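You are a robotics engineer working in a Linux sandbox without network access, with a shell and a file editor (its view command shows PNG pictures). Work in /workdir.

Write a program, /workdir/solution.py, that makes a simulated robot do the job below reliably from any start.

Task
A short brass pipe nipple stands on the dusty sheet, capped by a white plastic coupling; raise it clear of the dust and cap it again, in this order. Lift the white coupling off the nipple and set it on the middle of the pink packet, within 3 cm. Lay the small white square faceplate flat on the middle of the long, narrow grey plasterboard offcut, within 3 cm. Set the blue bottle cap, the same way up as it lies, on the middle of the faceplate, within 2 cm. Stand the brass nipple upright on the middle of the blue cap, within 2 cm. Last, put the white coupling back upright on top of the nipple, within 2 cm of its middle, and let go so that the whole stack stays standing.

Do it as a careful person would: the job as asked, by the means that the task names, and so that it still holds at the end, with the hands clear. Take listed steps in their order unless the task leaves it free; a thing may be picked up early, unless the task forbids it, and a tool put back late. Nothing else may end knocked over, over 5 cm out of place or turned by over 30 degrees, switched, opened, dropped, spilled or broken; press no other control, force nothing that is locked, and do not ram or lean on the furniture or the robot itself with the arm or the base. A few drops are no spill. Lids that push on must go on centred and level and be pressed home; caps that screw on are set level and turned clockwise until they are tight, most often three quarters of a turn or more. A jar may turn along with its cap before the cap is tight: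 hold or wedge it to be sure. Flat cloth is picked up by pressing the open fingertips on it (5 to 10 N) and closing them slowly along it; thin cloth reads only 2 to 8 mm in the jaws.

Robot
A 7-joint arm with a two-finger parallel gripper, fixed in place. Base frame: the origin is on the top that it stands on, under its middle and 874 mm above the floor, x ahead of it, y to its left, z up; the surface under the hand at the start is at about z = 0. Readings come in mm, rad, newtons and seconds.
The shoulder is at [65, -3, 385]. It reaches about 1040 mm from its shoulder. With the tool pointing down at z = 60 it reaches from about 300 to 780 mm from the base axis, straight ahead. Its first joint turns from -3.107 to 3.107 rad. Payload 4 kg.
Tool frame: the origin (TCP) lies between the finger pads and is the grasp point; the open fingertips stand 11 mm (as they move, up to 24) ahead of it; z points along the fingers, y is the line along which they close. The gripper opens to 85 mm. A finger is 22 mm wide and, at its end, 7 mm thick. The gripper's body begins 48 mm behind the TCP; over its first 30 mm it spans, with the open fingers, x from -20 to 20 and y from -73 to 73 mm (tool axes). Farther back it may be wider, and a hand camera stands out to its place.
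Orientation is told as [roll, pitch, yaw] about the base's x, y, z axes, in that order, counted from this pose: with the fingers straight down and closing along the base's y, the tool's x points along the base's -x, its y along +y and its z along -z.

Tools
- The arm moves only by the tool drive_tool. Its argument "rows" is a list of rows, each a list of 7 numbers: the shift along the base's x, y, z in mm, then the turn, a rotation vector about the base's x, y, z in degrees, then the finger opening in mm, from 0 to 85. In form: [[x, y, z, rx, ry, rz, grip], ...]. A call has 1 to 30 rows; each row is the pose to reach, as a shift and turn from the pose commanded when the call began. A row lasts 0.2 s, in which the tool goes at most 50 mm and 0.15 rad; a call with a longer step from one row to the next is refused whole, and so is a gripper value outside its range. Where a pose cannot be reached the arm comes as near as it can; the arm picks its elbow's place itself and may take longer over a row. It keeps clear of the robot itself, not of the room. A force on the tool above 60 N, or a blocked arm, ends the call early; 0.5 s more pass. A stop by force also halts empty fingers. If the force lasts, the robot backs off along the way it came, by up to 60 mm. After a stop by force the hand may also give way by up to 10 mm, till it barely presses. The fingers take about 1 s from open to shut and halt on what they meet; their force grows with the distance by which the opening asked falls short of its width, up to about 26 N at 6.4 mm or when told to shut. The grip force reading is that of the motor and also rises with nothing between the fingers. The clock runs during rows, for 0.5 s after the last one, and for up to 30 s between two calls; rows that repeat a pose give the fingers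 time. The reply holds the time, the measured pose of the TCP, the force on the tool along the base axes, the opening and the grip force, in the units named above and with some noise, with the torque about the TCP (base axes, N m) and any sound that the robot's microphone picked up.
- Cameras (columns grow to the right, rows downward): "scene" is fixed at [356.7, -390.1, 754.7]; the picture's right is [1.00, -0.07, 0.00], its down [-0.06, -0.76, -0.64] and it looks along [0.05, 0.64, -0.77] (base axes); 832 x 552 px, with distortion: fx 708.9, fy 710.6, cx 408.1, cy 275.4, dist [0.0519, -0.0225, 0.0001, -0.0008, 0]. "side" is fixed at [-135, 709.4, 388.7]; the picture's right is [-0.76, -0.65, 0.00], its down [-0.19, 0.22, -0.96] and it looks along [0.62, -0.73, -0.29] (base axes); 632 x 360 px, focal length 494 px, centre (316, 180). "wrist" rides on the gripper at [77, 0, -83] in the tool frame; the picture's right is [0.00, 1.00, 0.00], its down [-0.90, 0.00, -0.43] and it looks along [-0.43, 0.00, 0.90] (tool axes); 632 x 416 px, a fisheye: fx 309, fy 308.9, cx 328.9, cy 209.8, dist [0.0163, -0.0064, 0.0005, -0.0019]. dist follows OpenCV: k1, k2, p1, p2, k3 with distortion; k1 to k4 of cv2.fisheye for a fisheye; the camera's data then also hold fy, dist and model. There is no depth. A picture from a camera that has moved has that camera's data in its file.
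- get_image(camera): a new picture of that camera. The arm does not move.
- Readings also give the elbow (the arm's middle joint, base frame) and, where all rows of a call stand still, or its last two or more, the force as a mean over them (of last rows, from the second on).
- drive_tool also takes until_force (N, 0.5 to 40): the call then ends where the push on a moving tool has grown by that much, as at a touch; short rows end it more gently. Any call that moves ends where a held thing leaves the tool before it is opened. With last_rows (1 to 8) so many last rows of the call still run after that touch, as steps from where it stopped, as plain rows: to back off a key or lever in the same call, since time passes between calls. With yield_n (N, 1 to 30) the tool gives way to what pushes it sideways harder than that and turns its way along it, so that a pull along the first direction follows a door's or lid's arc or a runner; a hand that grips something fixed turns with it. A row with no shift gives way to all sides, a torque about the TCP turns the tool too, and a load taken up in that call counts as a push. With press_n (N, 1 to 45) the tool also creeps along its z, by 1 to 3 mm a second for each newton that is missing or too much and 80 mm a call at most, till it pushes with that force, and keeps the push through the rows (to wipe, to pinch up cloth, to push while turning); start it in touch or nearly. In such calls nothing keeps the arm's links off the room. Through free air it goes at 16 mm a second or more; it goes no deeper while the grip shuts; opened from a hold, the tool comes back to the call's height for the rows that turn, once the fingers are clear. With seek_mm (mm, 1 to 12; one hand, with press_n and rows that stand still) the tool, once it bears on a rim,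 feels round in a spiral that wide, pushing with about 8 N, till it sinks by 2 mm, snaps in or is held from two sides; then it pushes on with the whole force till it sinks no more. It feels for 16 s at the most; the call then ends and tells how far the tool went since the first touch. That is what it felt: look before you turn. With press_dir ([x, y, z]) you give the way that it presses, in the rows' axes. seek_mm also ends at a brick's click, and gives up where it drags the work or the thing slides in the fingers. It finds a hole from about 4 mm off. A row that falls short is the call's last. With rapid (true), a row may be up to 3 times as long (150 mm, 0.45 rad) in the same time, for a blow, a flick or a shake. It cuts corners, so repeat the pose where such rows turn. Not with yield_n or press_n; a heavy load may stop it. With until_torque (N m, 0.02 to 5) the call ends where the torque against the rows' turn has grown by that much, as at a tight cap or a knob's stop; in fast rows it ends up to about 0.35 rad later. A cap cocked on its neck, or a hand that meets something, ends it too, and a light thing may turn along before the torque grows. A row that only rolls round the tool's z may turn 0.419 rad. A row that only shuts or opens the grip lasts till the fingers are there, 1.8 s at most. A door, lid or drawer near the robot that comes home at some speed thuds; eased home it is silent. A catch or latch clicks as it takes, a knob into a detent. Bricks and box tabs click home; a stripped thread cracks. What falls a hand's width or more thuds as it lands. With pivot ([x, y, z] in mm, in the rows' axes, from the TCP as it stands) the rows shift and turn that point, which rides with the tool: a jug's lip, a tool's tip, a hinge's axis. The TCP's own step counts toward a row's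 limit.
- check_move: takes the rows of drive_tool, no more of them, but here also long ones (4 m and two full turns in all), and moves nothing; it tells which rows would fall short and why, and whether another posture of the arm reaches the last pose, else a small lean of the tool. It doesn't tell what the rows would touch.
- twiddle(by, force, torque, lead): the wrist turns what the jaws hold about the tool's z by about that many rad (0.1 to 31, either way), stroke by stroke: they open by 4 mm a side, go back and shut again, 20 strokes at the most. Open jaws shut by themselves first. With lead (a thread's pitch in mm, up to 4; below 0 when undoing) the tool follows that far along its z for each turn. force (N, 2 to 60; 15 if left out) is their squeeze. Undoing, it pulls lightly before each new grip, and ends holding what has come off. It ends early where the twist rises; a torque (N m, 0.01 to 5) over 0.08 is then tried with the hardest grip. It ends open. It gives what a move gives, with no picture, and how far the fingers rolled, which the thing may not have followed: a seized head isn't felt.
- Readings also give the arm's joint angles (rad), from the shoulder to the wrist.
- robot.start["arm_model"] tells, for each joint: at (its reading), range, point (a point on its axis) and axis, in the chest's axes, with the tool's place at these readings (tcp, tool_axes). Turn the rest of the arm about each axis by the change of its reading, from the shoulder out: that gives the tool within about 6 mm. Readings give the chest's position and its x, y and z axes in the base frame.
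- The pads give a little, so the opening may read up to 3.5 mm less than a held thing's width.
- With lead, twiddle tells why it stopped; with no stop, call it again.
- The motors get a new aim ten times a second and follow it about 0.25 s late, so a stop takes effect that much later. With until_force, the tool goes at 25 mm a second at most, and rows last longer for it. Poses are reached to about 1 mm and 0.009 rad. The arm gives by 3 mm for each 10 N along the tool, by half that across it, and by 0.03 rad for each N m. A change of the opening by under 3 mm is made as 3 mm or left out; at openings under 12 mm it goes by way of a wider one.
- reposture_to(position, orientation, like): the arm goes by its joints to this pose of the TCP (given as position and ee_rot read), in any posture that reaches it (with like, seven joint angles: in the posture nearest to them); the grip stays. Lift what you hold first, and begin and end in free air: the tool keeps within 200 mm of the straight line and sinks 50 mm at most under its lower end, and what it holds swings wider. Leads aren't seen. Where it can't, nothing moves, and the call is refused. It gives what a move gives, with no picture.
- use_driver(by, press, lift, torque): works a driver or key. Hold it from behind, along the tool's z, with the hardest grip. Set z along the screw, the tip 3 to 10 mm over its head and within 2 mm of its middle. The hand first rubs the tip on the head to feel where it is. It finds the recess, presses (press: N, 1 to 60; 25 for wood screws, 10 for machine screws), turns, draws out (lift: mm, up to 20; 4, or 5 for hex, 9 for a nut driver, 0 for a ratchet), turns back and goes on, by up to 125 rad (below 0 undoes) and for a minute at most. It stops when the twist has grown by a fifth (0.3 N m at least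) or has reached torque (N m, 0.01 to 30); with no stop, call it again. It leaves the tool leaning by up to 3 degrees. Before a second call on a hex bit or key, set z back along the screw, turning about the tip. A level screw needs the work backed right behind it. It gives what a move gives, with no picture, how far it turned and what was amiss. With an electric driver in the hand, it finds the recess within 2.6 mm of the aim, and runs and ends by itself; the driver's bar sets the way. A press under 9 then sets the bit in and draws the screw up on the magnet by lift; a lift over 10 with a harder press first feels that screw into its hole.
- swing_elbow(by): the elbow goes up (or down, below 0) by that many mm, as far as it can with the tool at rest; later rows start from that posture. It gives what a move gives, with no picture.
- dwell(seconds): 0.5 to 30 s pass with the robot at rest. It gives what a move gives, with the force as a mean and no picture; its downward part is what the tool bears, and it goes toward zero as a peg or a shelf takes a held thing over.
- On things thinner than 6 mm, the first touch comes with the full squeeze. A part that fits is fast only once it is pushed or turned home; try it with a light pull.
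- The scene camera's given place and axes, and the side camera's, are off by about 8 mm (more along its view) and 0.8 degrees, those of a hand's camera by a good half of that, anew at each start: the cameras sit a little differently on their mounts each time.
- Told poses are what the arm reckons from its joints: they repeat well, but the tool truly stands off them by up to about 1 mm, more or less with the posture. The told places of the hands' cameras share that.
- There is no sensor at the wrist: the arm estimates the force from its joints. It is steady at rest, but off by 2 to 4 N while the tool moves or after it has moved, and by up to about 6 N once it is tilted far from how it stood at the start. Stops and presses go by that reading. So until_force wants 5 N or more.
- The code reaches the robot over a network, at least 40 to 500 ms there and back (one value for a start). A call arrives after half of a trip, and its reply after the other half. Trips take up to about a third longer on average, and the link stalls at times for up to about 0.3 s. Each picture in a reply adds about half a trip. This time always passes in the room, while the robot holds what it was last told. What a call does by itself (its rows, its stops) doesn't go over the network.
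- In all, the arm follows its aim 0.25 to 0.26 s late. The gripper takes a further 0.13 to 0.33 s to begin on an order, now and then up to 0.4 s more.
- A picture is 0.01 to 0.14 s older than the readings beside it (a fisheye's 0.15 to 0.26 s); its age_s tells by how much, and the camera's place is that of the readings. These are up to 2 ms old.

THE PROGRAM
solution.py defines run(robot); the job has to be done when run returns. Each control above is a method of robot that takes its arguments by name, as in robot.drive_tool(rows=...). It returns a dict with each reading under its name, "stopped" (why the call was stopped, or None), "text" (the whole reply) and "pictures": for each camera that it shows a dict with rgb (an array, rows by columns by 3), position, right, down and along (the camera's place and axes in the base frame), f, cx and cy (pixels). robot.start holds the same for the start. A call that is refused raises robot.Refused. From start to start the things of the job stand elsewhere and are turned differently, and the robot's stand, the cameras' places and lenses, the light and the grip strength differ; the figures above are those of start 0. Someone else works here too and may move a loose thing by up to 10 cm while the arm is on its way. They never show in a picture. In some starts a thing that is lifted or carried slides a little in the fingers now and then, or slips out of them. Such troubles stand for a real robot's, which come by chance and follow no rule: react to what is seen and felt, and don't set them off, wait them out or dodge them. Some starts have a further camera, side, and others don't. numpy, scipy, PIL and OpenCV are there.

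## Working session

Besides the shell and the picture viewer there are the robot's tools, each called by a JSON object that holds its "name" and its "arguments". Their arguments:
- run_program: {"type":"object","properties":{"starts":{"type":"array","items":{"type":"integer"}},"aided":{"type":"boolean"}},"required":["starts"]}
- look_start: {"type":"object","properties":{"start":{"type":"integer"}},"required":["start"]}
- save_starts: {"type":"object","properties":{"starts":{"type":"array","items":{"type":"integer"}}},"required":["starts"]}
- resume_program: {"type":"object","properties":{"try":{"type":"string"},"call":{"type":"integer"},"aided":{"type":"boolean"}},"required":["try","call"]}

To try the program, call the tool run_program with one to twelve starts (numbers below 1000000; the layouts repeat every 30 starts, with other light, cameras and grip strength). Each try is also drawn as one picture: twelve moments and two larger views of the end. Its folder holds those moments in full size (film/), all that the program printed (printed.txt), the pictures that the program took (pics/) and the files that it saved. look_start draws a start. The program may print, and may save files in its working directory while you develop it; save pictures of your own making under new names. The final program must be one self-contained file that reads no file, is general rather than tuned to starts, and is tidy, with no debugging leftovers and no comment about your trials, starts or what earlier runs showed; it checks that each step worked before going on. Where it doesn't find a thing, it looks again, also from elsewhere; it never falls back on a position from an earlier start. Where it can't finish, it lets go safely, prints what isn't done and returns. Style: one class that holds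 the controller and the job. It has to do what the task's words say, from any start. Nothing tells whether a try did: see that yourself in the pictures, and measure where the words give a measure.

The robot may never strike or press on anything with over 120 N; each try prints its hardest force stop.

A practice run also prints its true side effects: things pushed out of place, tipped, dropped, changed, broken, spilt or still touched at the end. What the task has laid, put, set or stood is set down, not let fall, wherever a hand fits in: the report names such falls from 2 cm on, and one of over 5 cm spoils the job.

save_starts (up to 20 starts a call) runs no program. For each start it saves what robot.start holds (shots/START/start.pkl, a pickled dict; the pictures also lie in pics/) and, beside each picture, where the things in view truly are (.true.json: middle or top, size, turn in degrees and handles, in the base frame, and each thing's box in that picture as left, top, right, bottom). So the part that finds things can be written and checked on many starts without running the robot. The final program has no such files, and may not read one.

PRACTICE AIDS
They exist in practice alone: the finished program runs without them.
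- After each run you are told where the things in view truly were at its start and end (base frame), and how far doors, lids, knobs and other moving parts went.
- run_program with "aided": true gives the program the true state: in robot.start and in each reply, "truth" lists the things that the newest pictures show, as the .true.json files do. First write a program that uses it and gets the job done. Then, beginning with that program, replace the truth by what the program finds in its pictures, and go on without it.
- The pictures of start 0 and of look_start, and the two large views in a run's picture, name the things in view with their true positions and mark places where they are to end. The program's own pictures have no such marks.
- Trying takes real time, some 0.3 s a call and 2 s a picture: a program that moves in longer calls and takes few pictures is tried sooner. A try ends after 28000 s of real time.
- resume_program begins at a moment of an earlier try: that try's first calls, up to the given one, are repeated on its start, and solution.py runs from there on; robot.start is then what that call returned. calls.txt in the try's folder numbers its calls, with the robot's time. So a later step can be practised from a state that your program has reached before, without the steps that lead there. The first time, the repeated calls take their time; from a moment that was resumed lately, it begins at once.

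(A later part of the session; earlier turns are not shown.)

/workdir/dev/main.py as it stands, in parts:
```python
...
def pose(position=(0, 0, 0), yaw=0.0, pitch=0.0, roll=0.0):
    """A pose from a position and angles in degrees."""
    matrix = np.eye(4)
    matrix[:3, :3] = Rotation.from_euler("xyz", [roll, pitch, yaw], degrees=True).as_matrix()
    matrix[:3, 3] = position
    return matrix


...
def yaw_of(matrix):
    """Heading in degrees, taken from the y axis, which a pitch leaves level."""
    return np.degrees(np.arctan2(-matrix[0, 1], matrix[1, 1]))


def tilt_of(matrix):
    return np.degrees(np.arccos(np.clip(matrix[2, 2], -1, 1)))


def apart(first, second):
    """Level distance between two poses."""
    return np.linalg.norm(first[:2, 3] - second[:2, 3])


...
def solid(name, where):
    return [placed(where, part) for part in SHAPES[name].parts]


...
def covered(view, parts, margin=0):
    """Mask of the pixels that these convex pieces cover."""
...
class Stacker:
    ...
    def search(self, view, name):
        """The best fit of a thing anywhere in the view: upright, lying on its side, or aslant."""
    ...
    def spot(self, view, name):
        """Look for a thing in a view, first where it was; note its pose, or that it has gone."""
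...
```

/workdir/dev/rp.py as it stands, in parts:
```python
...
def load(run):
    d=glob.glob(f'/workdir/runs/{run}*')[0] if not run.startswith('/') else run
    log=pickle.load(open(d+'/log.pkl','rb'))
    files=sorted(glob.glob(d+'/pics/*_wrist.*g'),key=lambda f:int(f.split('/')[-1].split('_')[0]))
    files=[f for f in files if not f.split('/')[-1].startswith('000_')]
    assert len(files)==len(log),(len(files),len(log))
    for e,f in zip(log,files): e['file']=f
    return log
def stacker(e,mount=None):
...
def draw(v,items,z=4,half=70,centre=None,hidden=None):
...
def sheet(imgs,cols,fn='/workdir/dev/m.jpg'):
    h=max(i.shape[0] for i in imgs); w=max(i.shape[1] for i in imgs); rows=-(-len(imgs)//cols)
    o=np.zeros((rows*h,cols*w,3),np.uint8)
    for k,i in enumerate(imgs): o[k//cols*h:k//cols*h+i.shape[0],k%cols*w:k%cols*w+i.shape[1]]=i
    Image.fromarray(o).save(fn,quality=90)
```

```bash
cd /workdir && grep -h " mount " runs/013_start144/out.txt runs/011_start114/out.txt | cut -c1-250; for d in runs/01[123]*; do echo -n "${d##*start}: "; grep -h " hold " $d/out.txt | sed 's/.*\[\([^ ]*\) \([^ ]*\) .*/\2/' | sort -n | awk '{a[NR]=$1} END {printf "%s  ", a[int(NR/2)]}'; done; echo; grep -v "drive\|look" runs/013_start144/out.txt | tail -22 | cut -c1-120; cd dev; cat > t10.py <<'E'
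from rp import *
ims=[]
for run,ns in (('013_start144',(39,40,41)),):
    L=load(run)
    for n in ns:
        s,v=stacker(L[n]); r=s.spot(v,'coupling')
        ims.append(draw(v,[('coupling',r.pose)],z=3,half=80))
sheet(ims,4)
E
python3 t10.py
```

```text
  32.2 mount [-75.00 0.22 86.31] [-0.13 0.57 -0.72] 0f:0.90 0o:0.47 0c:0.53 1f:73.82 1o:0.34 1c:0.25 2f:87.48 2o:0.33 2c:0.24 3f:1.18 3o:0.31 4f:1.11 4o:0.33 4c:0.32 5f:72.86 5o:0.22 5c:0.35 6f:1.03 6o:0.79 6c:0.20
  32.2 mount [-75.58 0.04 86.42] [-0.14 0.45 -0.61] 0f:0.31 0o:0.28 0c:0.30 1f:74.70 1o:0.29 1c:0.26 2o:0.24 2c:0.21 3f:0.50 3o:0.30 4f:0.53 4o:0.32 4c:0.18 5f:73.51 5o:0.23 5c:0.32 6f:0.42 6o:0.80 6c:0.20
  32.2 mount [-76.22 0.56 86.34] [-0.22 0.33 -0.62] 0f:0.24 0o:0.25 0c:0.19 1o:0.27 1c:0.30 2o:0.21 2c:0.19 3f:0.41 3o:0.30 4f:0.48 4o:0.34 4c:0.14 5f:73.65 5o:0.26 5c:0.42 6f:0.42 6o:0.73 6c:0.20
  32.2 mount [-76.19 0.51 86.36] [-0.22 0.33 -0.54] 0f:0.25 0o:0.23 0c:0.15 1o:0.27 1c:0.31 2o:0.20 2c:0.17 3f:0.31 3o:0.30 4f:0.34 4o:0.35 4c:0.16 5o:0.27 5c:0.40 6f:0.48 6o:0.72 6c:0.20
  28.2 mount [-75.06 3.57 76.41] [-0.13 -0.53 -0.36] 0f:21.69 0o:0.28 0c:0.54 1f:59.09 1o:0.26 1c:0.44 2f:67.10 2o:0.54 2c:0.16 3f:21.88 3o:0.23 4f:89.43 4o:0.23 4c:0.33 5f:57.45 5o:0.22 5c:0.46 6f:23.27 6o:1.35 6c:1.13
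  28.2 mount [-75.17 4.54 76.20] [-0.25 -0.54 -0.41] 0f:12.11 0o:0.30 0c:0.54 1f:66.69 1o:0.27 1c:0.45 2f:76.21 2o:0.53 2c:0.19 3f:11.98 3o:0.23 4o:0.24 4c:0.47 5f:64.17 5o:0.23 5c:0.66 6f:12.02 6o:1.15 6c:1.15
  28.2 mount [-75.45 5.05 75.97] [-0.33 -0.62 -0.38] 0f:0.53 0o:0.30 0c:0.39 1f:77.42 1o:0.26 1c:0.50 2o:0.41 2c:0.20 3f:0.41 3o:0.25 4o:0.25 4c:0.45 5f:74.36 5o:0.25 5c:0.75 6f:0.66 6o:1.01 6c:1.20
  28.2 mount [-76.41 5.58 75.83] [-0.41 -0.80 -0.39] 0f:0.34 0o:0.32 0c:0.25 1o:0.31 1c:0.56 2o:0.36 2c:0.24 3f:0.20 3o:0.29 4o:0.26 4c:0.38 5f:74.54 5o:0.28 5c:0.90 6f:0.43 6o:0.98 6c:1.00
  28.2 mount [-76.03 5.44 75.91] [-0.40 -0.74 -0.28] 0f:0.22 0o:0.30 0c:0.22 1o:0.28 1c:0.54 2o:0.32 2c:0.25 3f:0.22 3o:0.29 4o:0.28 4c:0.42 5o:0.30 5c:0.86 6f:0.31 6o:0.91 6c:1.18
  28.2 mount [-74.97 5.09 76.20] [-0.35 -0.56 -0.21] 0f:0.20 0o:0.26 0c:0.12 1o:0.28 1c:0.34 2o:0.26 2c:0.24 3f:0.22 3o:0.27 4o:0.32 4c:0.26 5o:0.31 5c:0.63 6f:0.31 6o:0.92
  28.2 mount [-74.29 3.64 76.64] [-0.14 -0.43 -0.12] 0f:0.24 0o:0.26 0c:0.11 1o:0.24 1c:0.25 2o:0.19 2c:0.15 3f:0.22 3o:0.28 4o:0.25 4c:0.15 5o:0.23 5c:0.33 6f:0.46
114: 1.16  115: -0.14  116: 0.08  117: 0.34  118: -0.23  119: 0.11  120: -0.05  121: -0.20  122: -0.13  123: 0.21  124: 0.11  125: 0.02  126: 0.21  127: 0.25  128: 0.04  129: -0.10  130: -0.23  131: 0.29  132: 0.30  133: 0.53  134: 0.08  135: 0.01  136: 0.16  137: 0.03  138: -0.31  139: 0.53  140: -0.04  141: 0.08  142: -0.24  143: -0.45  144: 1.28  145: -0.05  146: 0.28  147: 0.22  148: -0.06  149: -0.56  
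 194.8 # pick coupling
 194.8 # reach_for coupling
 200.1    spot 39 coupling [568.7 -13.7 39.0] yaw -159.6 tilt 0 score 0.84 vis 1.00  0.0s
 204.8    spot 40 coupling [569.1 -13.9 39.0] yaw -159.0 tilt 0 score 0.86 vis 1.00  0.0s
 208.4    spot 41 coupling [569.3 -14.0 39.0] yaw -159.1 tilt 0 score 0.64 vis 1.00  0.6s
 213.5    hold 42 coupling [-0.04 1.32 -9.53] tilt 0.1 score 0.86 
 213.5 # place nipple 5
 213.5 # approach nipple
 220.9    hold 43 coupling [-0.17 1.38 -9.41] tilt 0.1 score 0.78 
 220.9    spot 43 nipple [387.1 120.1 59.5] yaw -134.8 tilt 0 score 0.89 vis 1.00  0.0s
 223.7    hold 44 coupling [-0.20 1.39 -9.39] tilt 0.1 score 0.83 
 226.2 # lower 19
 231.1    hold 45 coupling [-0.30 1.38 -9.29] tilt 0.1 score 0.89 
 231.1 # release
 236.4    spot 46 coupling [387.0 120.7 83.5] yaw -164.5 tilt 0 score 0.82 vis 1.00  0.0s
 236.4 # review
 240.0    spot 47 coupling [387.1 120.6 83.5] yaw -164.6 tilt 0 score 0.82 vis 1.00  0.0s
 240.0    spot 47 cap [385.4 120.1 30.5] yaw -165.4 tilt 0 score 0.90 vis 0.56  0.0s
 240.0    spot 47 faceplate [384.4 120.6 17.0] yaw 179.5 tilt 0 score 0.99 vis 0.81  0.0s
 240.0    spot 47 packet [568.4 -13.1 10.0] yaw 20.5 tilt 0 score 1.00 vis 0.71  0.0s
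 240.0    spot 47 offcut [384.1 120.6 6.3] yaw -0.0 tilt 0 score 1.00 vis 0.58  0.0s
 240.0 real 1281 cpu 11
```

View /workdir/dev/m.jpg

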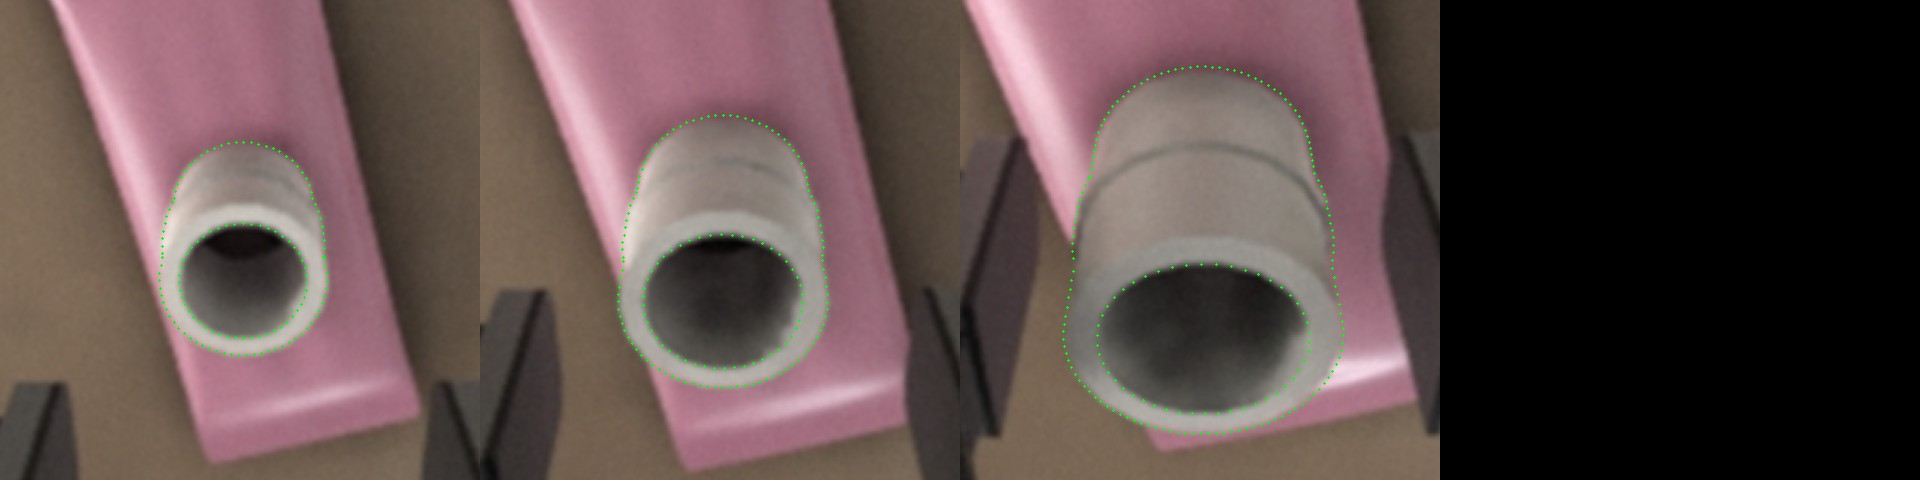

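```bash
cd /workdir/dev; cat > t10.py <<'E'
from rp import *
ims=[]
for run,ns in (('013_start144',range(7)),('011_start114',range(7))):
    L=load(run)
    for n in ns:
        s,v=stacker(L[n]); s.things={k:w.copy() for k,w in L[6]['things'].items()}
        r=s.search(v,'faceplate'); print(run,n,r.pose[:3,3].round(1),round(M.yaw_of(r.pose),1),round(r.score,2),round(r.match.visible,2))
        if run[:3]=='013': ims.append(draw(v,[('faceplate',r.pose)],z=1,half=210))
sheet(ims,4)
E
python3 t10.py; grep -h " mount " ../runs/01[0123]*/out.txt | grep -c "[0-9][0-9]\.[0-9][0-9] [0-9][a-z]:"; grep -c " mount " ../runs/01[0123]*/out.txt | grep -v ":1$"
```

```text
013_start144 0 [422.4 -63.3   3.4] 65.5 0.98 1.0
013_start144 1 [416.1 126.2 -41.8] 0.8 0.71 1.0
013_start144 2 [424.4 131.1 -42.5] 0.4 0.76 1.0
013_start144 3 [421.4 -63.6   4.3] 65.5 0.98 1.0
013_start144 4 [423.2 -62.4   3.6] 65.4 1.0 0.95
013_start144 5 [436.  107.7 -30.2] 0.7 0.76 1.0
013_start144 6 [424.7 -60.6   6.1] 65.3 0.88 0.84
011_start114 0 [418.2 -57.5   9.9] 65.3 0.99 1.0
011_start114 1 [423.  125.5 -35. ] 0.4 0.74 1.0
011_start114 2 [431.1 129.8 -33.3] 0.2 0.76 1.0
011_start114 3 [423.6 -57.9  10.6] 65.2 0.99 0.97
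011_start114 4 [337.7 118.4   1.3] 0.4 0.93 0.52
011_start114 5 [433.  113.9 -23.1] 0.2 0.75 1.0
011_start114 6 [419.1 -57.5  10.2] 64.8 0.91 0.79
34
../runs/010_start12/out.txt:2
../runs/010_start15/out.txt:2
../runs/010_start17/out.txt:2
../runs/010_start18/out.txt:3
../runs/010_start20/out.txt:2
../runs/010_start22/out.txt:2
../runs/010_start23/out.txt:3
../runs/010_start7/out.txt:3
../runs/010_start8/out.txt:2
../runs/011_start114/out.txt:7
../runs/011_start115/out.txt:2
../runs/011_start116/out.txt:3
../runs/011_start117/out.txt:2
../runs/011_start119/out.txt:5
../runs/011_start122/out.txt:2
../runs/011_start123/out.txt:2
../runs/011_start124/out.txt:2
../runs/012_start127/out.txt:4
../runs/012_start128/out.txt:2
../runs/012_start131/out.txt:2
../runs/012_start132/out.txt:4
../runs/012_start133/out.txt:2
../runs/012_start134/out.txt:2
../runs/012_start135/out.txt:3
../runs/012_start136/out.txt:2
../runs/012_start137/out.txt:2
../runs/013_start138/out.txt:3
../runs/013_start140/out.txt:2
../runs/013_start141/out.txt:3
../runs/013_start142/out.txt:4
../runs/013_start143/out.txt:2
../runs/013_start144/out.txt:4
../runs/013_start145/out.txt:4
../runs/013_start146/out.txt:2
../runs/013_start149/out.txt:4
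```

View /workdir/dev/m.jpg

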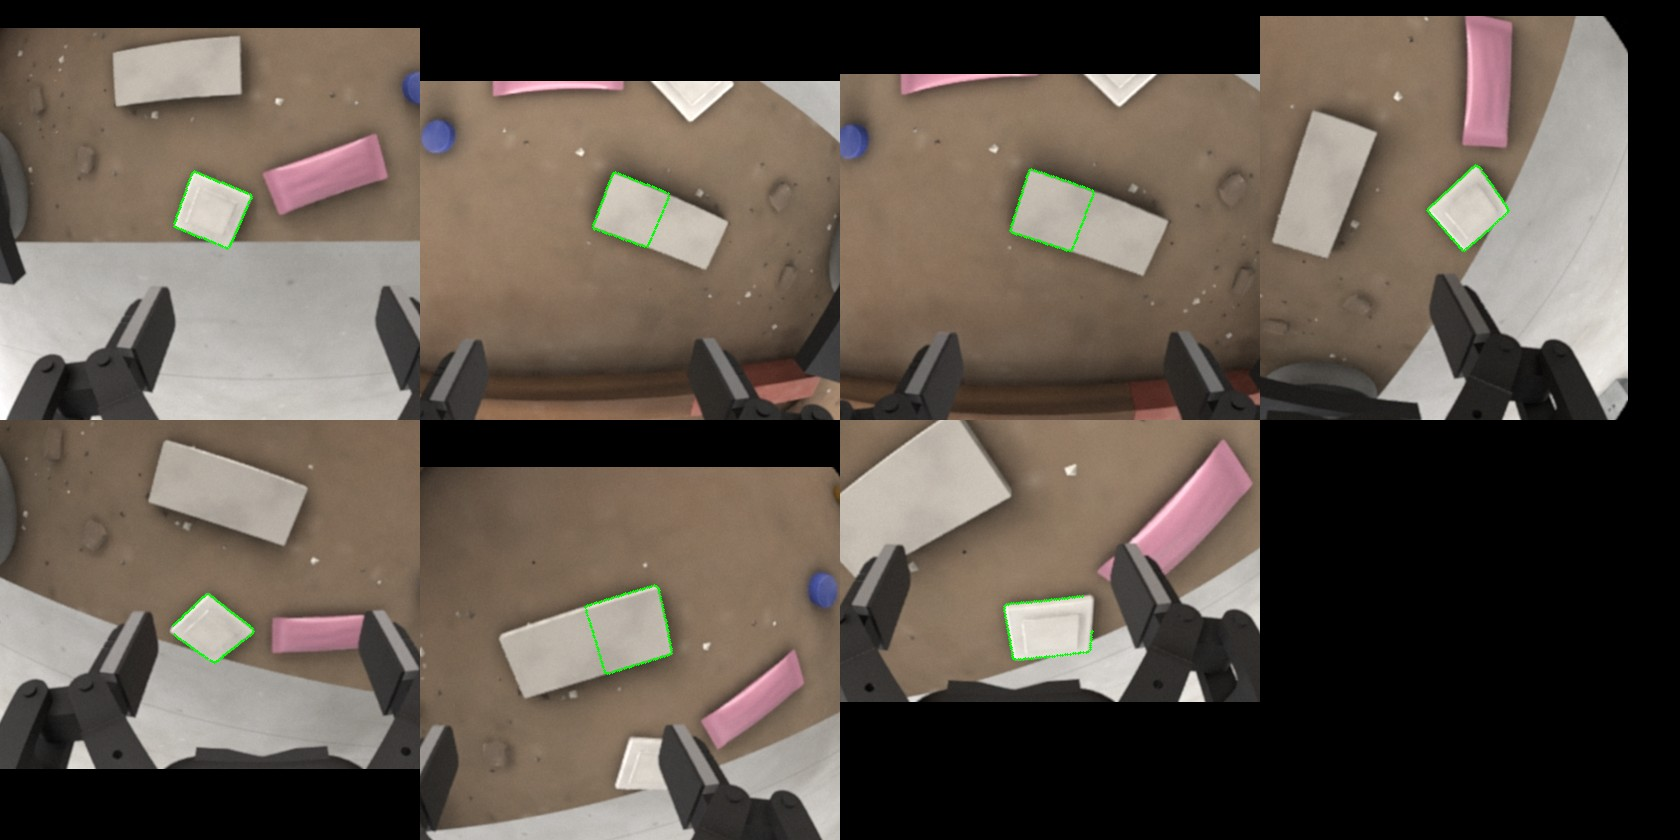

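```bash
cd /workdir; python3 - <<'E'
import glob,re,numpy as np,collections
Z=collections.defaultdict(list)
for d in sorted(glob.glob('runs/01[0123]*')):
    pre=[];post={};cal=False
    for l in open(d+'/out.txt'):
        if ' mount ' in l: cal=True
        if '# pick' in l: break
        m=re.search(r'spot (\d+) (\w+) \[([^\]]*)\].*tilt (\d+) score ([\d.]+) vis ([\d.]+)',l)
        if m:
            p=np.array(m[3].split(),float)
            if cal: post[m[2]]=p
            else: pre.append((m[2],p,float(m[5]),float(m[6]),int(m[4])))
    for n,p,sc,vis,t in pre:
        if n not in post: print('missing',d,n); continue
        e=p-post[n]
        if np.hypot(*e[:2])>35: print('false',d[5:],n,p,sc,vis,t)
        else: Z[n].append(e[2])
for n,z in Z.items(): print(n,len(z),np.percentile(z,[0,5,50,95,100]).round(1))
E
```

```text
false 010_start10 coupling [797.6  85.6  14.4] 0.75 1.0 90
false 010_start15 coupling [785.9  84.1  13.5] 0.71 1.0 90
false 010_start22 coupling [742.2  93.6  13.7] 0.71 1.0 90
false 011_start114 faceplate [423.  125.5 -35. ] 0.74 1.0 0
false 011_start118 coupling [745.3  89.7  12.2] 0.73 1.0 90
false 011_start119 coupling [736.6  93.2  15.6] 0.72 1.0 90
false 012_start128 coupling [806.2  88.5  15.6] 0.71 1.0 90
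false 012_start132 faceplate [830.1  58.1   4.3] 0.77 0.57 0
false 013_start138 coupling [733.   84.6  13.3] 0.71 1.0 90
false 013_start142 faceplate [776.6  65.4   4.2] 0.71 0.59 0
false 013_start144 faceplate [416.1 126.2 -41.8] 0.71 1.0 0
false 013_start147 coupling [445.3 160.1  15. ] 0.77 0.56 90
packet 62 [-8.  -6.6  1.4 11.9 13.6]
offcut 77 [-13.1  -9.7   1.8   8.7  12.1]
faceplate 91 [-10.3  -8.2   0.4   9.5  12.2]
cap 86 [-7.4 -4.8  1.4  5.8  8.6]
coupling 48 [-5.  -4.5  1.9  6.   7.9]
```

```bash
cd /workdir/dev; cat > t12.py <<'E'
"""best false find per thing (true one masked) and true scores, in calibrated high views"""
from rp import *
from multiprocessing import Pool
def one(d):
    L=load(d); k=next(i for i,e in enumerate(L) if e['cal'] and len(e['things'])>=5); T=L[k]['things']; out=[]
    for n in list(range(k))[:5]+[len(L)-1]:
        s,v=stacker(L[n],mount=L[k]['mount']); blind=v.blind.copy()
        TT=T if n<k else L[n]['things']
        for name in ('coupling','nipple','cap','faceplate','offcut','packet'):
            if name not in TT: continue
            s.things={a:b for a,b in TT.items() if a!=name}
            v.blind=blind; r=s.search(v,name)
            true=r.score>0 and M.apart(r.pose,TT[name])<12
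            if true: out.append((d[-8:],n,name,True,r.score,r.match.visible,r.pose))
            v.blind=blind|M.covered(v,M.solid(name,TT[name]),6); r=s.search(v,name)
            if r.score>0.55: out.append((d[-8:],n,name,False,r.score,r.match.visible,r.pose))
    return out
if __name__=='__main__':
    runs=sorted(sum([glob.glob(f'/workdir/runs/{p}*') for p in sys.argv[1].split(',')],[]))
    with Pool(2) as p: R=sum(p.map(one,runs,1),[])
    pickle.dump(R,open('t12.pkl','wb'))
    for name in M.SHAPES:
        print(name,'true',np.percentile([r[4] for r in R if r[2]==name and r[3]] or [0],[0,5,25,50]).round(2))
    for r in sorted(R,key=lambda r:(r[2],-r[4])):
        if not r[3] and r[4]>0.64: print(*r[:3],round(r[4],2),round(r[5],2),r[6][:3,3].round(),round(M.tilt_of(r[6])))
E
time python3 t12.py 011,012,013
```

```text
coupling true [0.65 0.87 0.9  0.93]
nipple true [0.4  0.51 0.61 0.64]
cap true [0.88 0.92 1.   1.  ]
faceplate true [0.51 0.98 0.99 1.  ]
offcut true [0.82 0.88 0.97 0.99]
packet true [0.94 0.97 0.99 0.99]
start117 47 coupling 0.97 0.62 [456. 189.  29.] 90
start114 47 coupling 0.93 0.6 [335. 136.  28.] 90
start147 47 coupling 0.92 0.63 [455. 189.  28.] 90
start127 47 coupling 0.91 0.67 [428. 236.  28.] 90
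start114 2 coupling 0.9 0.53 [416. -22.  41.] 90
start123 47 coupling 0.9 0.62 [334. 151.  28.] 90
start148 47 coupling 0.9 0.55 [303.  74.  38.] 90
start120 47 coupling 0.86 0.62 [281. 147.  41.] 90
start134 49 coupling 0.85 0.76 [384. 237.  37.] 90
start121 59 coupling 0.85 0.74 [429. 237.  28.] 90
start146 47 coupling 0.85 0.7 [429. 236.  28.] 90
start138 47 coupling 0.84 0.7 [379. 235.  28.] 90
start116 47 coupling 0.84 0.8 [422. 236.  16.] 88
start133 48 coupling 0.83 0.56 [377. 146.  38.] 90
start139 47 coupling 0.83 0.64 [449. 144.  38.] 90
start143 47 coupling 0.83 0.69 [434. 237.  37.] 90
start142 4 coupling 0.83 0.51 [423.  75.  28.] 90
start131 47 coupling 0.82 0.75 [356. 178.  28.] 90
start135 47 coupling 0.82 0.69 [433. 236.  38.] 90
start141 53 coupling 0.8 0.76 [275. 152.  29.] 90
start128 47 coupling 0.8 0.64 [346. 100.  29.] 90
start145 4 coupling 0.79 0.62 [393. 100.  41.] 90
start149 47 coupling 0.79 0.6 [367. 153.  38.] 90
start129 49 coupling 0.79 0.68 [426. 174.  28.] 90
start119 47 coupling 0.78 0.61 [368. 152.  37.] 90
start142 1 coupling 0.78 0.66 [416. -28.  41.] 90
start144 2 coupling 0.78 0.63 [415. -24.  41.] 90
start144 47 coupling 0.76 0.67 [339. 135.  38.] 90
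start147 0 coupling 0.76 0.54 [455. 149.  41.] 90
start137 47 coupling 0.76 1.0 [343. 173.  37.] 90
start132 47 coupling 0.76 0.72 [434. 237.  38.] 90
start124 47 coupling 0.75 0.72 [429. 237.  29.] 90
start145 47 coupling 0.75 1.0 [309. 191.  28.] 90
start126 47 coupling 0.75 0.73 [434. 237.  37.] 90
start115 47 coupling 0.74 1.0 [308. 191.  28.] 90
start130 47 coupling 0.74 1.0 [330. 152.  28.] 90
start122 47 coupling 0.74 0.64 [501. 201.  38.] 90
start132 1 coupling 0.73 1.0 [788.  89.  16.] 90
start145 1 coupling 0.72 1.0 [787.  90.  16.] 90
start145 2 coupling 0.71 0.61 [736. -36.  41.] 90
start149 1 coupling 0.71 1.0 [737.  91.  16.] 90
start142 47 coupling 0.71 1.0 [372. 182.  38.] 90
start119 1 coupling 0.71 1.0 [738.  88.  16.] 90
start136 49 coupling 0.71 1.0 [396.  79.  41.] 90
start118 0 coupling 0.71 1.0 [738.  90.  16.] 90
start127 4 coupling 0.71 0.59 [776. -20.  16.] 90
start115 4 coupling 0.71 0.66 [395. 103.  41.] 90
start114 1 coupling 0.71 0.72 [423. -21.  41.] 90
start134 0 coupling 0.71 1.0 [738.  90.  16.] 90
start115 1 coupling 0.7 1.0 [787.  92.  16.] 90
start138 0 coupling 0.7 1.0 [737.  89.  16.] 90
start148 1 coupling 0.7 1.0 [737.  90.  16.] 90
start119 0 coupling 0.7 1.0 [738.  88.  16.] 90
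start117 0 coupling 0.7 1.0 [788.  90.  16.] 90
start142 0 coupling 0.7 1.0 [739.  91.  16.] 90
start141 4 coupling 0.69 0.68 [378.  97.  41.] 90
start123 0 coupling 0.69 1.0 [788.  90.  16.] 90
start133 1 coupling 0.69 1.0 [788.  89.  16.] 90
start148 2 coupling 0.69 0.6 [311.  39.  41.] 90
start140 0 coupling 0.69 1.0 [788.  89.  16.] 90
start123 1 coupling 0.69 1.0 [787.  90.  16.] 90
start116 0 coupling 0.69 1.0 [790.  89.  16.] 90
start139 1 coupling 0.69 1.0 [788.  91.  16.] 90
start124 0 coupling 0.69 1.0 [787.  90.  16.] 90
start121 1 coupling 0.68 1.0 [787.  89.  16.] 90
start134 2 coupling 0.68 1.0 [726. -32.  16.] 90
start128 0 coupling 0.68 1.0 [789.  89.  16.] 90
start128 1 coupling 0.68 1.0 [788.  89.  16.] 90
start141 1 coupling 0.68 1.0 [787.  90.  16.] 90
start148 0 coupling 0.68 1.0 [738.  91.  16.] 90
start118 1 coupling 0.68 1.0 [737.  90.  16.] 90
start136 0 coupling 0.68 1.0 [786.  91.  16.] 90
start126 4 coupling 0.68 1.0 [758.  96.  41.] 90
start123 4 coupling 0.67 0.83 [760.  87.  41.] 90
start140 47 coupling 0.67 0.71 [518. 138.  38.] 90
start134 1 coupling 0.67 1.0 [722.  87.  41.] 90
start124 1 coupling 0.67 1.0 [768.  87.  41.] 90
start121 4 coupling 0.67 1.0 [790.  89.  16.] 90
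start138 4 coupling 0.67 1.0 [740.  89.  16.] 90
start126 1 coupling 0.67 1.0 [787.  89.  16.] 90
start146 4 coupling 0.66 0.75 [760.  87.  41.] 90
start120 0 coupling 0.66 1.0 [787.  90.  16.] 90
start130 1 coupling 0.66 1.0 [786.  91.  16.] 90
start118 2 coupling 0.66 1.0 [726. -31.  16.] 90
start125 1 coupling 0.66 1.0 [789.  90.  16.] 90
start137 0 coupling 0.66 1.0 [770.  87.  41.] 90
start131 1 coupling 0.65 1.0 [770.  85.  41.] 90
start136 1 coupling 0.65 1.0 [767.  87.  41.] 90
start116 1 coupling 0.65 1.0 [771.  85.  41.] 90
start125 47 coupling 0.65 0.71 [455. 177.  38.] 90
start118 52 coupling 0.65 0.72 [351. 131.  37.] 90
start129 0 coupling 0.65 1.0 [788.  89.  16.] 90
start149 4 coupling 0.65 0.72 [367.  61.  41.] 90
start130 2 coupling 0.65 1.0 [772. -32.  16.] 90
start144 1 coupling 0.65 1.0 [786.  88.  16.] 90
start130 0 coupling 0.65 1.0 [769.  87.  41.] 90
start144 0 coupling 0.65 1.0 [767.  85.  41.] 90
start131 0 coupling 0.65 1.0 [770.  86.  41.] 90
start126 0 coupling 0.65 1.0 [788.  89.  16.] 90
start137 1 coupling 0.65 1.0 [789.  90.  16.] 90
start122 0 coupling 0.65 1.0 [787.  89.  16.] 90
start125 0 coupling 0.64 0.6 [503. 149.  41.] 90
start144 4 coupling 0.64 1.0 [759.  97.  41.] 90
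start122 1 coupling 0.64 1.0 [768.  85.  41.] 90
start134 1 faceplate 0.93 0.6 [766.  67.   9.] 12
start149 1 faceplate 0.93 0.55 [766.  67.   8.] 11
start138 1 faceplate 0.93 0.65 [765.  66.   9.] 12
start136 1 faceplate 0.93 0.63 [816.  68.   8.] 12
start139 1 faceplate 0.92 0.57 [818.  68.   8.] 10
start126 2 faceplate 0.9 0.61 [821.  68.   4.] 0
start118 3 faceplate 0.89 0.89 [378. 109.  18.] 8
start118 1 faceplate 0.89 0.65 [766.  68.   9.] 12
start124 2 faceplate 0.88 0.84 [439. 206.  17.] 4
start146 1 faceplate 0.88 0.61 [817.  68.   8.] 10
start124 1 faceplate 0.87 0.6 [817.  67.   8.] 8
start133 4 faceplate 0.87 0.53 [387. 143.  17.] 0
start127 0 faceplate 0.86 1.0 [813.  68.  14.] 10
start143 0 faceplate 0.86 1.0 [814.  67.  14.] 10
start119 0 faceplate 0.86 1.0 [762.  65.  16.] 11
start117 0 faceplate 0.85 1.0 [813.  66.  14.] 10
start135 0 faceplate 0.85 1.0 [814.  66.  14.] 9
start144 1 faceplate 0.85 0.63 [816.  65.   8.] 10
start136 0 faceplate 0.85 1.0 [812.  67.  14.] 9
start126 0 faceplate 0.85 1.0 [812.  65.  15.] 10
start147 2 faceplate 0.84 0.68 [538. 174.  12.] 13
start128 0 faceplate 0.83 1.0 [813.  65.  15.] 10
start116 1 faceplate 0.83 0.61 [819.  66.   8.] 11
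start148 1 faceplate 0.83 0.66 [766.  69.   9.] 12
start141 0 faceplate 0.83 1.0 [813.  67.  14.] 10
start137 0 faceplate 0.83 1.0 [814.  67.  15.] 10
start121 0 faceplate 0.82 1.0 [813.  65.  15.] 9
start139 2 faceplate 0.82 0.58 [450. 121.  17.] 0
start129 2 faceplate 0.81 1.0 [434. 141.  18.] 4
start135 2 faceplate 0.81 1.0 [441. 206.  18.] 4
start122 4 faceplate 0.81 0.63 [821.  31.   4.] 0
start116 4 faceplate 0.81 0.87 [821.  31.   9.] 10
start134 3 faceplate 0.8 1.0 [468. 207.  17.] 5
start132 0 faceplate 0.8 1.0 [813.  67.  14.] 9
start122 0 faceplate 0.8 1.0 [813.  65.  14.] 9
start147 1 faceplate 0.8 0.55 [817.  68.   4.] 0
start121 4 faceplate 0.8 0.55 [516. 224.  17.] 0
start126 1 faceplate 0.79 0.57 [816.  66.   4.] 0
start127 2 faceplate 0.78 0.59 [441. 210.  17.] 0
start130 4 faceplate 0.78 0.58 [389.  77.  17.] 0
start134 2 faceplate 0.78 0.63 [392. 208.  17.] 0
start141 1 faceplate 0.77 0.57 [816.  67.   4.] 0
start114 2 faceplate 0.77 0.66 [820.  68.   4.] 0
start123 1 faceplate 0.77 0.59 [816.  67.   4.] 0
start121 1 faceplate 0.77 0.57 [815.  65.   4.] 0
start131 1 faceplate 0.76 0.58 [818.  66.   4.] 0
start137 1 faceplate 0.75 0.58 [817.  67.   5.] 0
start145 1 faceplate 0.75 0.54 [816.  67.   4.] 0
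start131 0 faceplate 0.75 0.53 [445. 158.  17.] 0
start133 1 faceplate 0.75 0.6 [818.  67.   4.] 0
start135 1 faceplate 0.75 0.58 [818.  66.   4.] 0
start128 1 faceplate 0.75 0.57 [817.  65.   4.] 0
start122 1 faceplate 0.75 0.59 [815.  66.   4.] 0
start115 1 faceplate 0.75 0.57 [815.  68.   4.] 0
start147 4 faceplate 0.75 0.65 [  86. -150.    4.] 0
start129 0 faceplate 0.75 0.56 [512. 153.  17.] 0
start119 1 faceplate 0.75 0.62 [766.  65.   4.] 0
start148 3 faceplate 0.74 0.63 [309.  86.  17.] 0
start127 1 faceplate 0.74 0.61 [816.  68.   4.] 0
start143 1 faceplate 0.74 0.62 [816.  67.   4.] 0
start125 1 faceplate 0.74 0.59 [818.  67.   4.] 0
start140 1 faceplate 0.74 0.6 [817.  66.   4.] 0
start117 1 faceplate 0.73 0.66 [817.  67.   4.] 0
start114 1 faceplate 0.73 0.58 [817.  67.   4.] 0
start132 1 faceplate 0.73 0.55 [817.  66.   4.] 0
start130 1 faceplate 0.72 0.57 [815.  68.   4.] 0
start123 4 faceplate 0.72 0.61 [350. 142.  17.] 0
start128 4 faceplate 0.72 0.61 [361.  90.  17.] 0
start140 0 faceplate 0.71 0.66 [447. 140.  17.] 0
start120 4 faceplate 0.71 0.65 [289. 141.  17.] 0
start139 0 faceplate 0.71 0.65 [532. 130.  17.] 0
start123 0 faceplate 0.7 0.61 [424. 144.  17.] 0
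start146 4 faceplate 0.7 0.8 [818.  33.   4.] 0
start144 2 faceplate 0.7 0.81 [818.  66.   4.] 0
start138 0 faceplate 0.7 1.0 [757.  33.   4.] 0
start143 2 faceplate 0.69 1.0 [820.  73.   4.] 0
start133 0 faceplate 0.69 0.69 [388. 143.  17.] 0
start149 0 faceplate 0.68 1.0 [759.  35.   4.] 0
start148 0 faceplate 0.68 1.0 [758.  35.   4.] 0
start140 4 faceplate 0.68 0.57 [  64. -149.    4.] 0
start124 0 faceplate 0.68 1.0 [807.  35.   5.] 0
start119 4 faceplate 0.67 0.67 [  64. -149.    4.] 0
start114 0 faceplate 0.67 0.7 [425. 128.  17.] 0
start145 0 faceplate 0.67 0.7 [386. 136.  17.] 0
start139 3 faceplate 0.67 0.7 [451. 138.  17.] 0
start139 4 faceplate 0.67 0.7 [445. 139.  17.] 0
start138 3 faceplate 0.67 0.67 [  54. -151.    4.] 0
start117 3 faceplate 0.66 0.63 [468. 177.  17.] 0
start125 0 faceplate 0.66 0.71 [403. 141.  17.] 0
start135 4 faceplate 0.66 0.72 [  57. -149.    4.] 0
start124 4 faceplate 0.65 0.77 [  73. -148.    4.] 0
start147 3 faceplate 0.65 0.64 [468. 177.  17.] 0
start140 47 faceplate 0.65 0.52 [ 726. -149.    4.] 0
start122 2 faceplate 0.64 1.0 [821.  72.   4.] 0
start133 2 faceplate 0.64 1.0 [822.  41.   4.] 0
start124 4 offcut 0.9 0.55 [ 120. -143.    6.] 0
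start120 4 offcut 0.89 0.53 [ 131. -143.    6.] 0
start118 3 offcut 0.89 0.36 [ 178. -144.    8.] 9
start138 3 offcut 0.87 0.55 [ 101. -145.    6.] 0
start135 4 offcut 0.8 0.62 [ 105. -143.    6.] 0
start139 4 offcut 0.79 0.51 [ 155. -141.    6.] 0
start145 4 offcut 0.78 0.63 [ 106. -142.    6.] 0
start136 4 offcut 0.77 0.64 [  97. -145.    6.] 0
start125 4 offcut 0.76 0.65 [ 103. -144.    6.] 0
start141 4 offcut 0.75 0.67 [ 106. -144.    6.] 0
start114 2 offcut 0.73 0.54 [858.  65.   6.] 0
start144 2 offcut 0.73 0.59 [856.  63.   6.] 0
start115 4 offcut 0.72 0.68 [ 112. -144.    6.] 0
start117 4 offcut 0.72 0.68 [ 137. -144.    6.] 0
start127 4 offcut 0.7 0.69 [ 104. -144.    6.] 0
start114 1 offcut 0.7 0.51 [856.  65.   6.] 0
start131 47 offcut 0.68 0.92 [ 428. -144.    6.] 0
start134 4 offcut 0.68 0.71 [  99. -144.    6.] 0
start133 48 offcut 0.68 0.65 [ 603. -143.    6.] 0
start135 2 offcut 0.68 0.55 [ 489. -145.    6.] 0
start127 1 offcut 0.67 0.56 [856.  66.   6.] 0
start124 2 offcut 0.67 0.51 [ 145. -145.    6.] 0
start131 4 offcut 0.67 0.75 [ 109. -143.    6.] 0
start149 1 offcut 0.66 0.53 [804.  65.   6.] 0
start147 2 offcut 0.66 0.58 [ 128. -145.    6.] 0
start128 2 offcut 0.66 0.55 [ 649. -192.    6.] 0
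start126 4 offcut 0.66 0.56 [813.  24.   6.] 0
start148 4 offcut 0.66 0.75 [ 104. -143.    6.] 0
start140 1 offcut 0.65 0.56 [856.  64.   6.] 0
start114 3 offcut 0.65 0.76 [ 120. -142.    6.] 0
start133 4 offcut 0.65 0.76 [ 112. -143.    6.] 0
start142 1 offcut 0.65 0.55 [804.  66.   6.] 0
start122 4 offcut 0.65 0.52 [ 739. -144.    6.] 0
start122 1 offcut 0.65 0.55 [854.  63.   6.] 0
start141 2 offcut 0.65 0.51 [ 195. -145.    6.] 0
start133 1 offcut 0.64 0.56 [856.  65.   6.] 0
start125 1 offcut 0.64 0.55 [857.  65.   6.] 0
start117 2 offcut 0.64 0.65 [ 129. -145.    6.] 0
start131 47 packet 0.82 0.55 [106. 356.  10.] 0
start114 3 packet 0.77 0.59 [117. 354.  10.] 0
start123 47 packet 0.77 0.66 [108. 363.  10.] 0
start119 47 packet 0.76 0.62 [ 52. 361.  10.] 0
start142 47 packet 0.75 0.62 [ 48. 366.  10.] 0
start137 47 packet 0.73 0.7 [115. 365.  10.] 0
start114 47 packet 0.73 0.67 [107. 367.  10.] 0
start148 47 packet 0.72 0.79 [ 60. 368.  10.] 0
start144 3 packet 0.71 0.6 [119. 351.  10.] 0
start128 47 packet 0.69 0.79 [106. 375.  10.] 0
start136 49 packet 0.66 0.86 [114. 361.  10.] 0
start130 47 packet 0.65 0.86 [115. 371.  10.] 0
real	5m6.309s
user	10m2.448s
sys	0m1.129s
```

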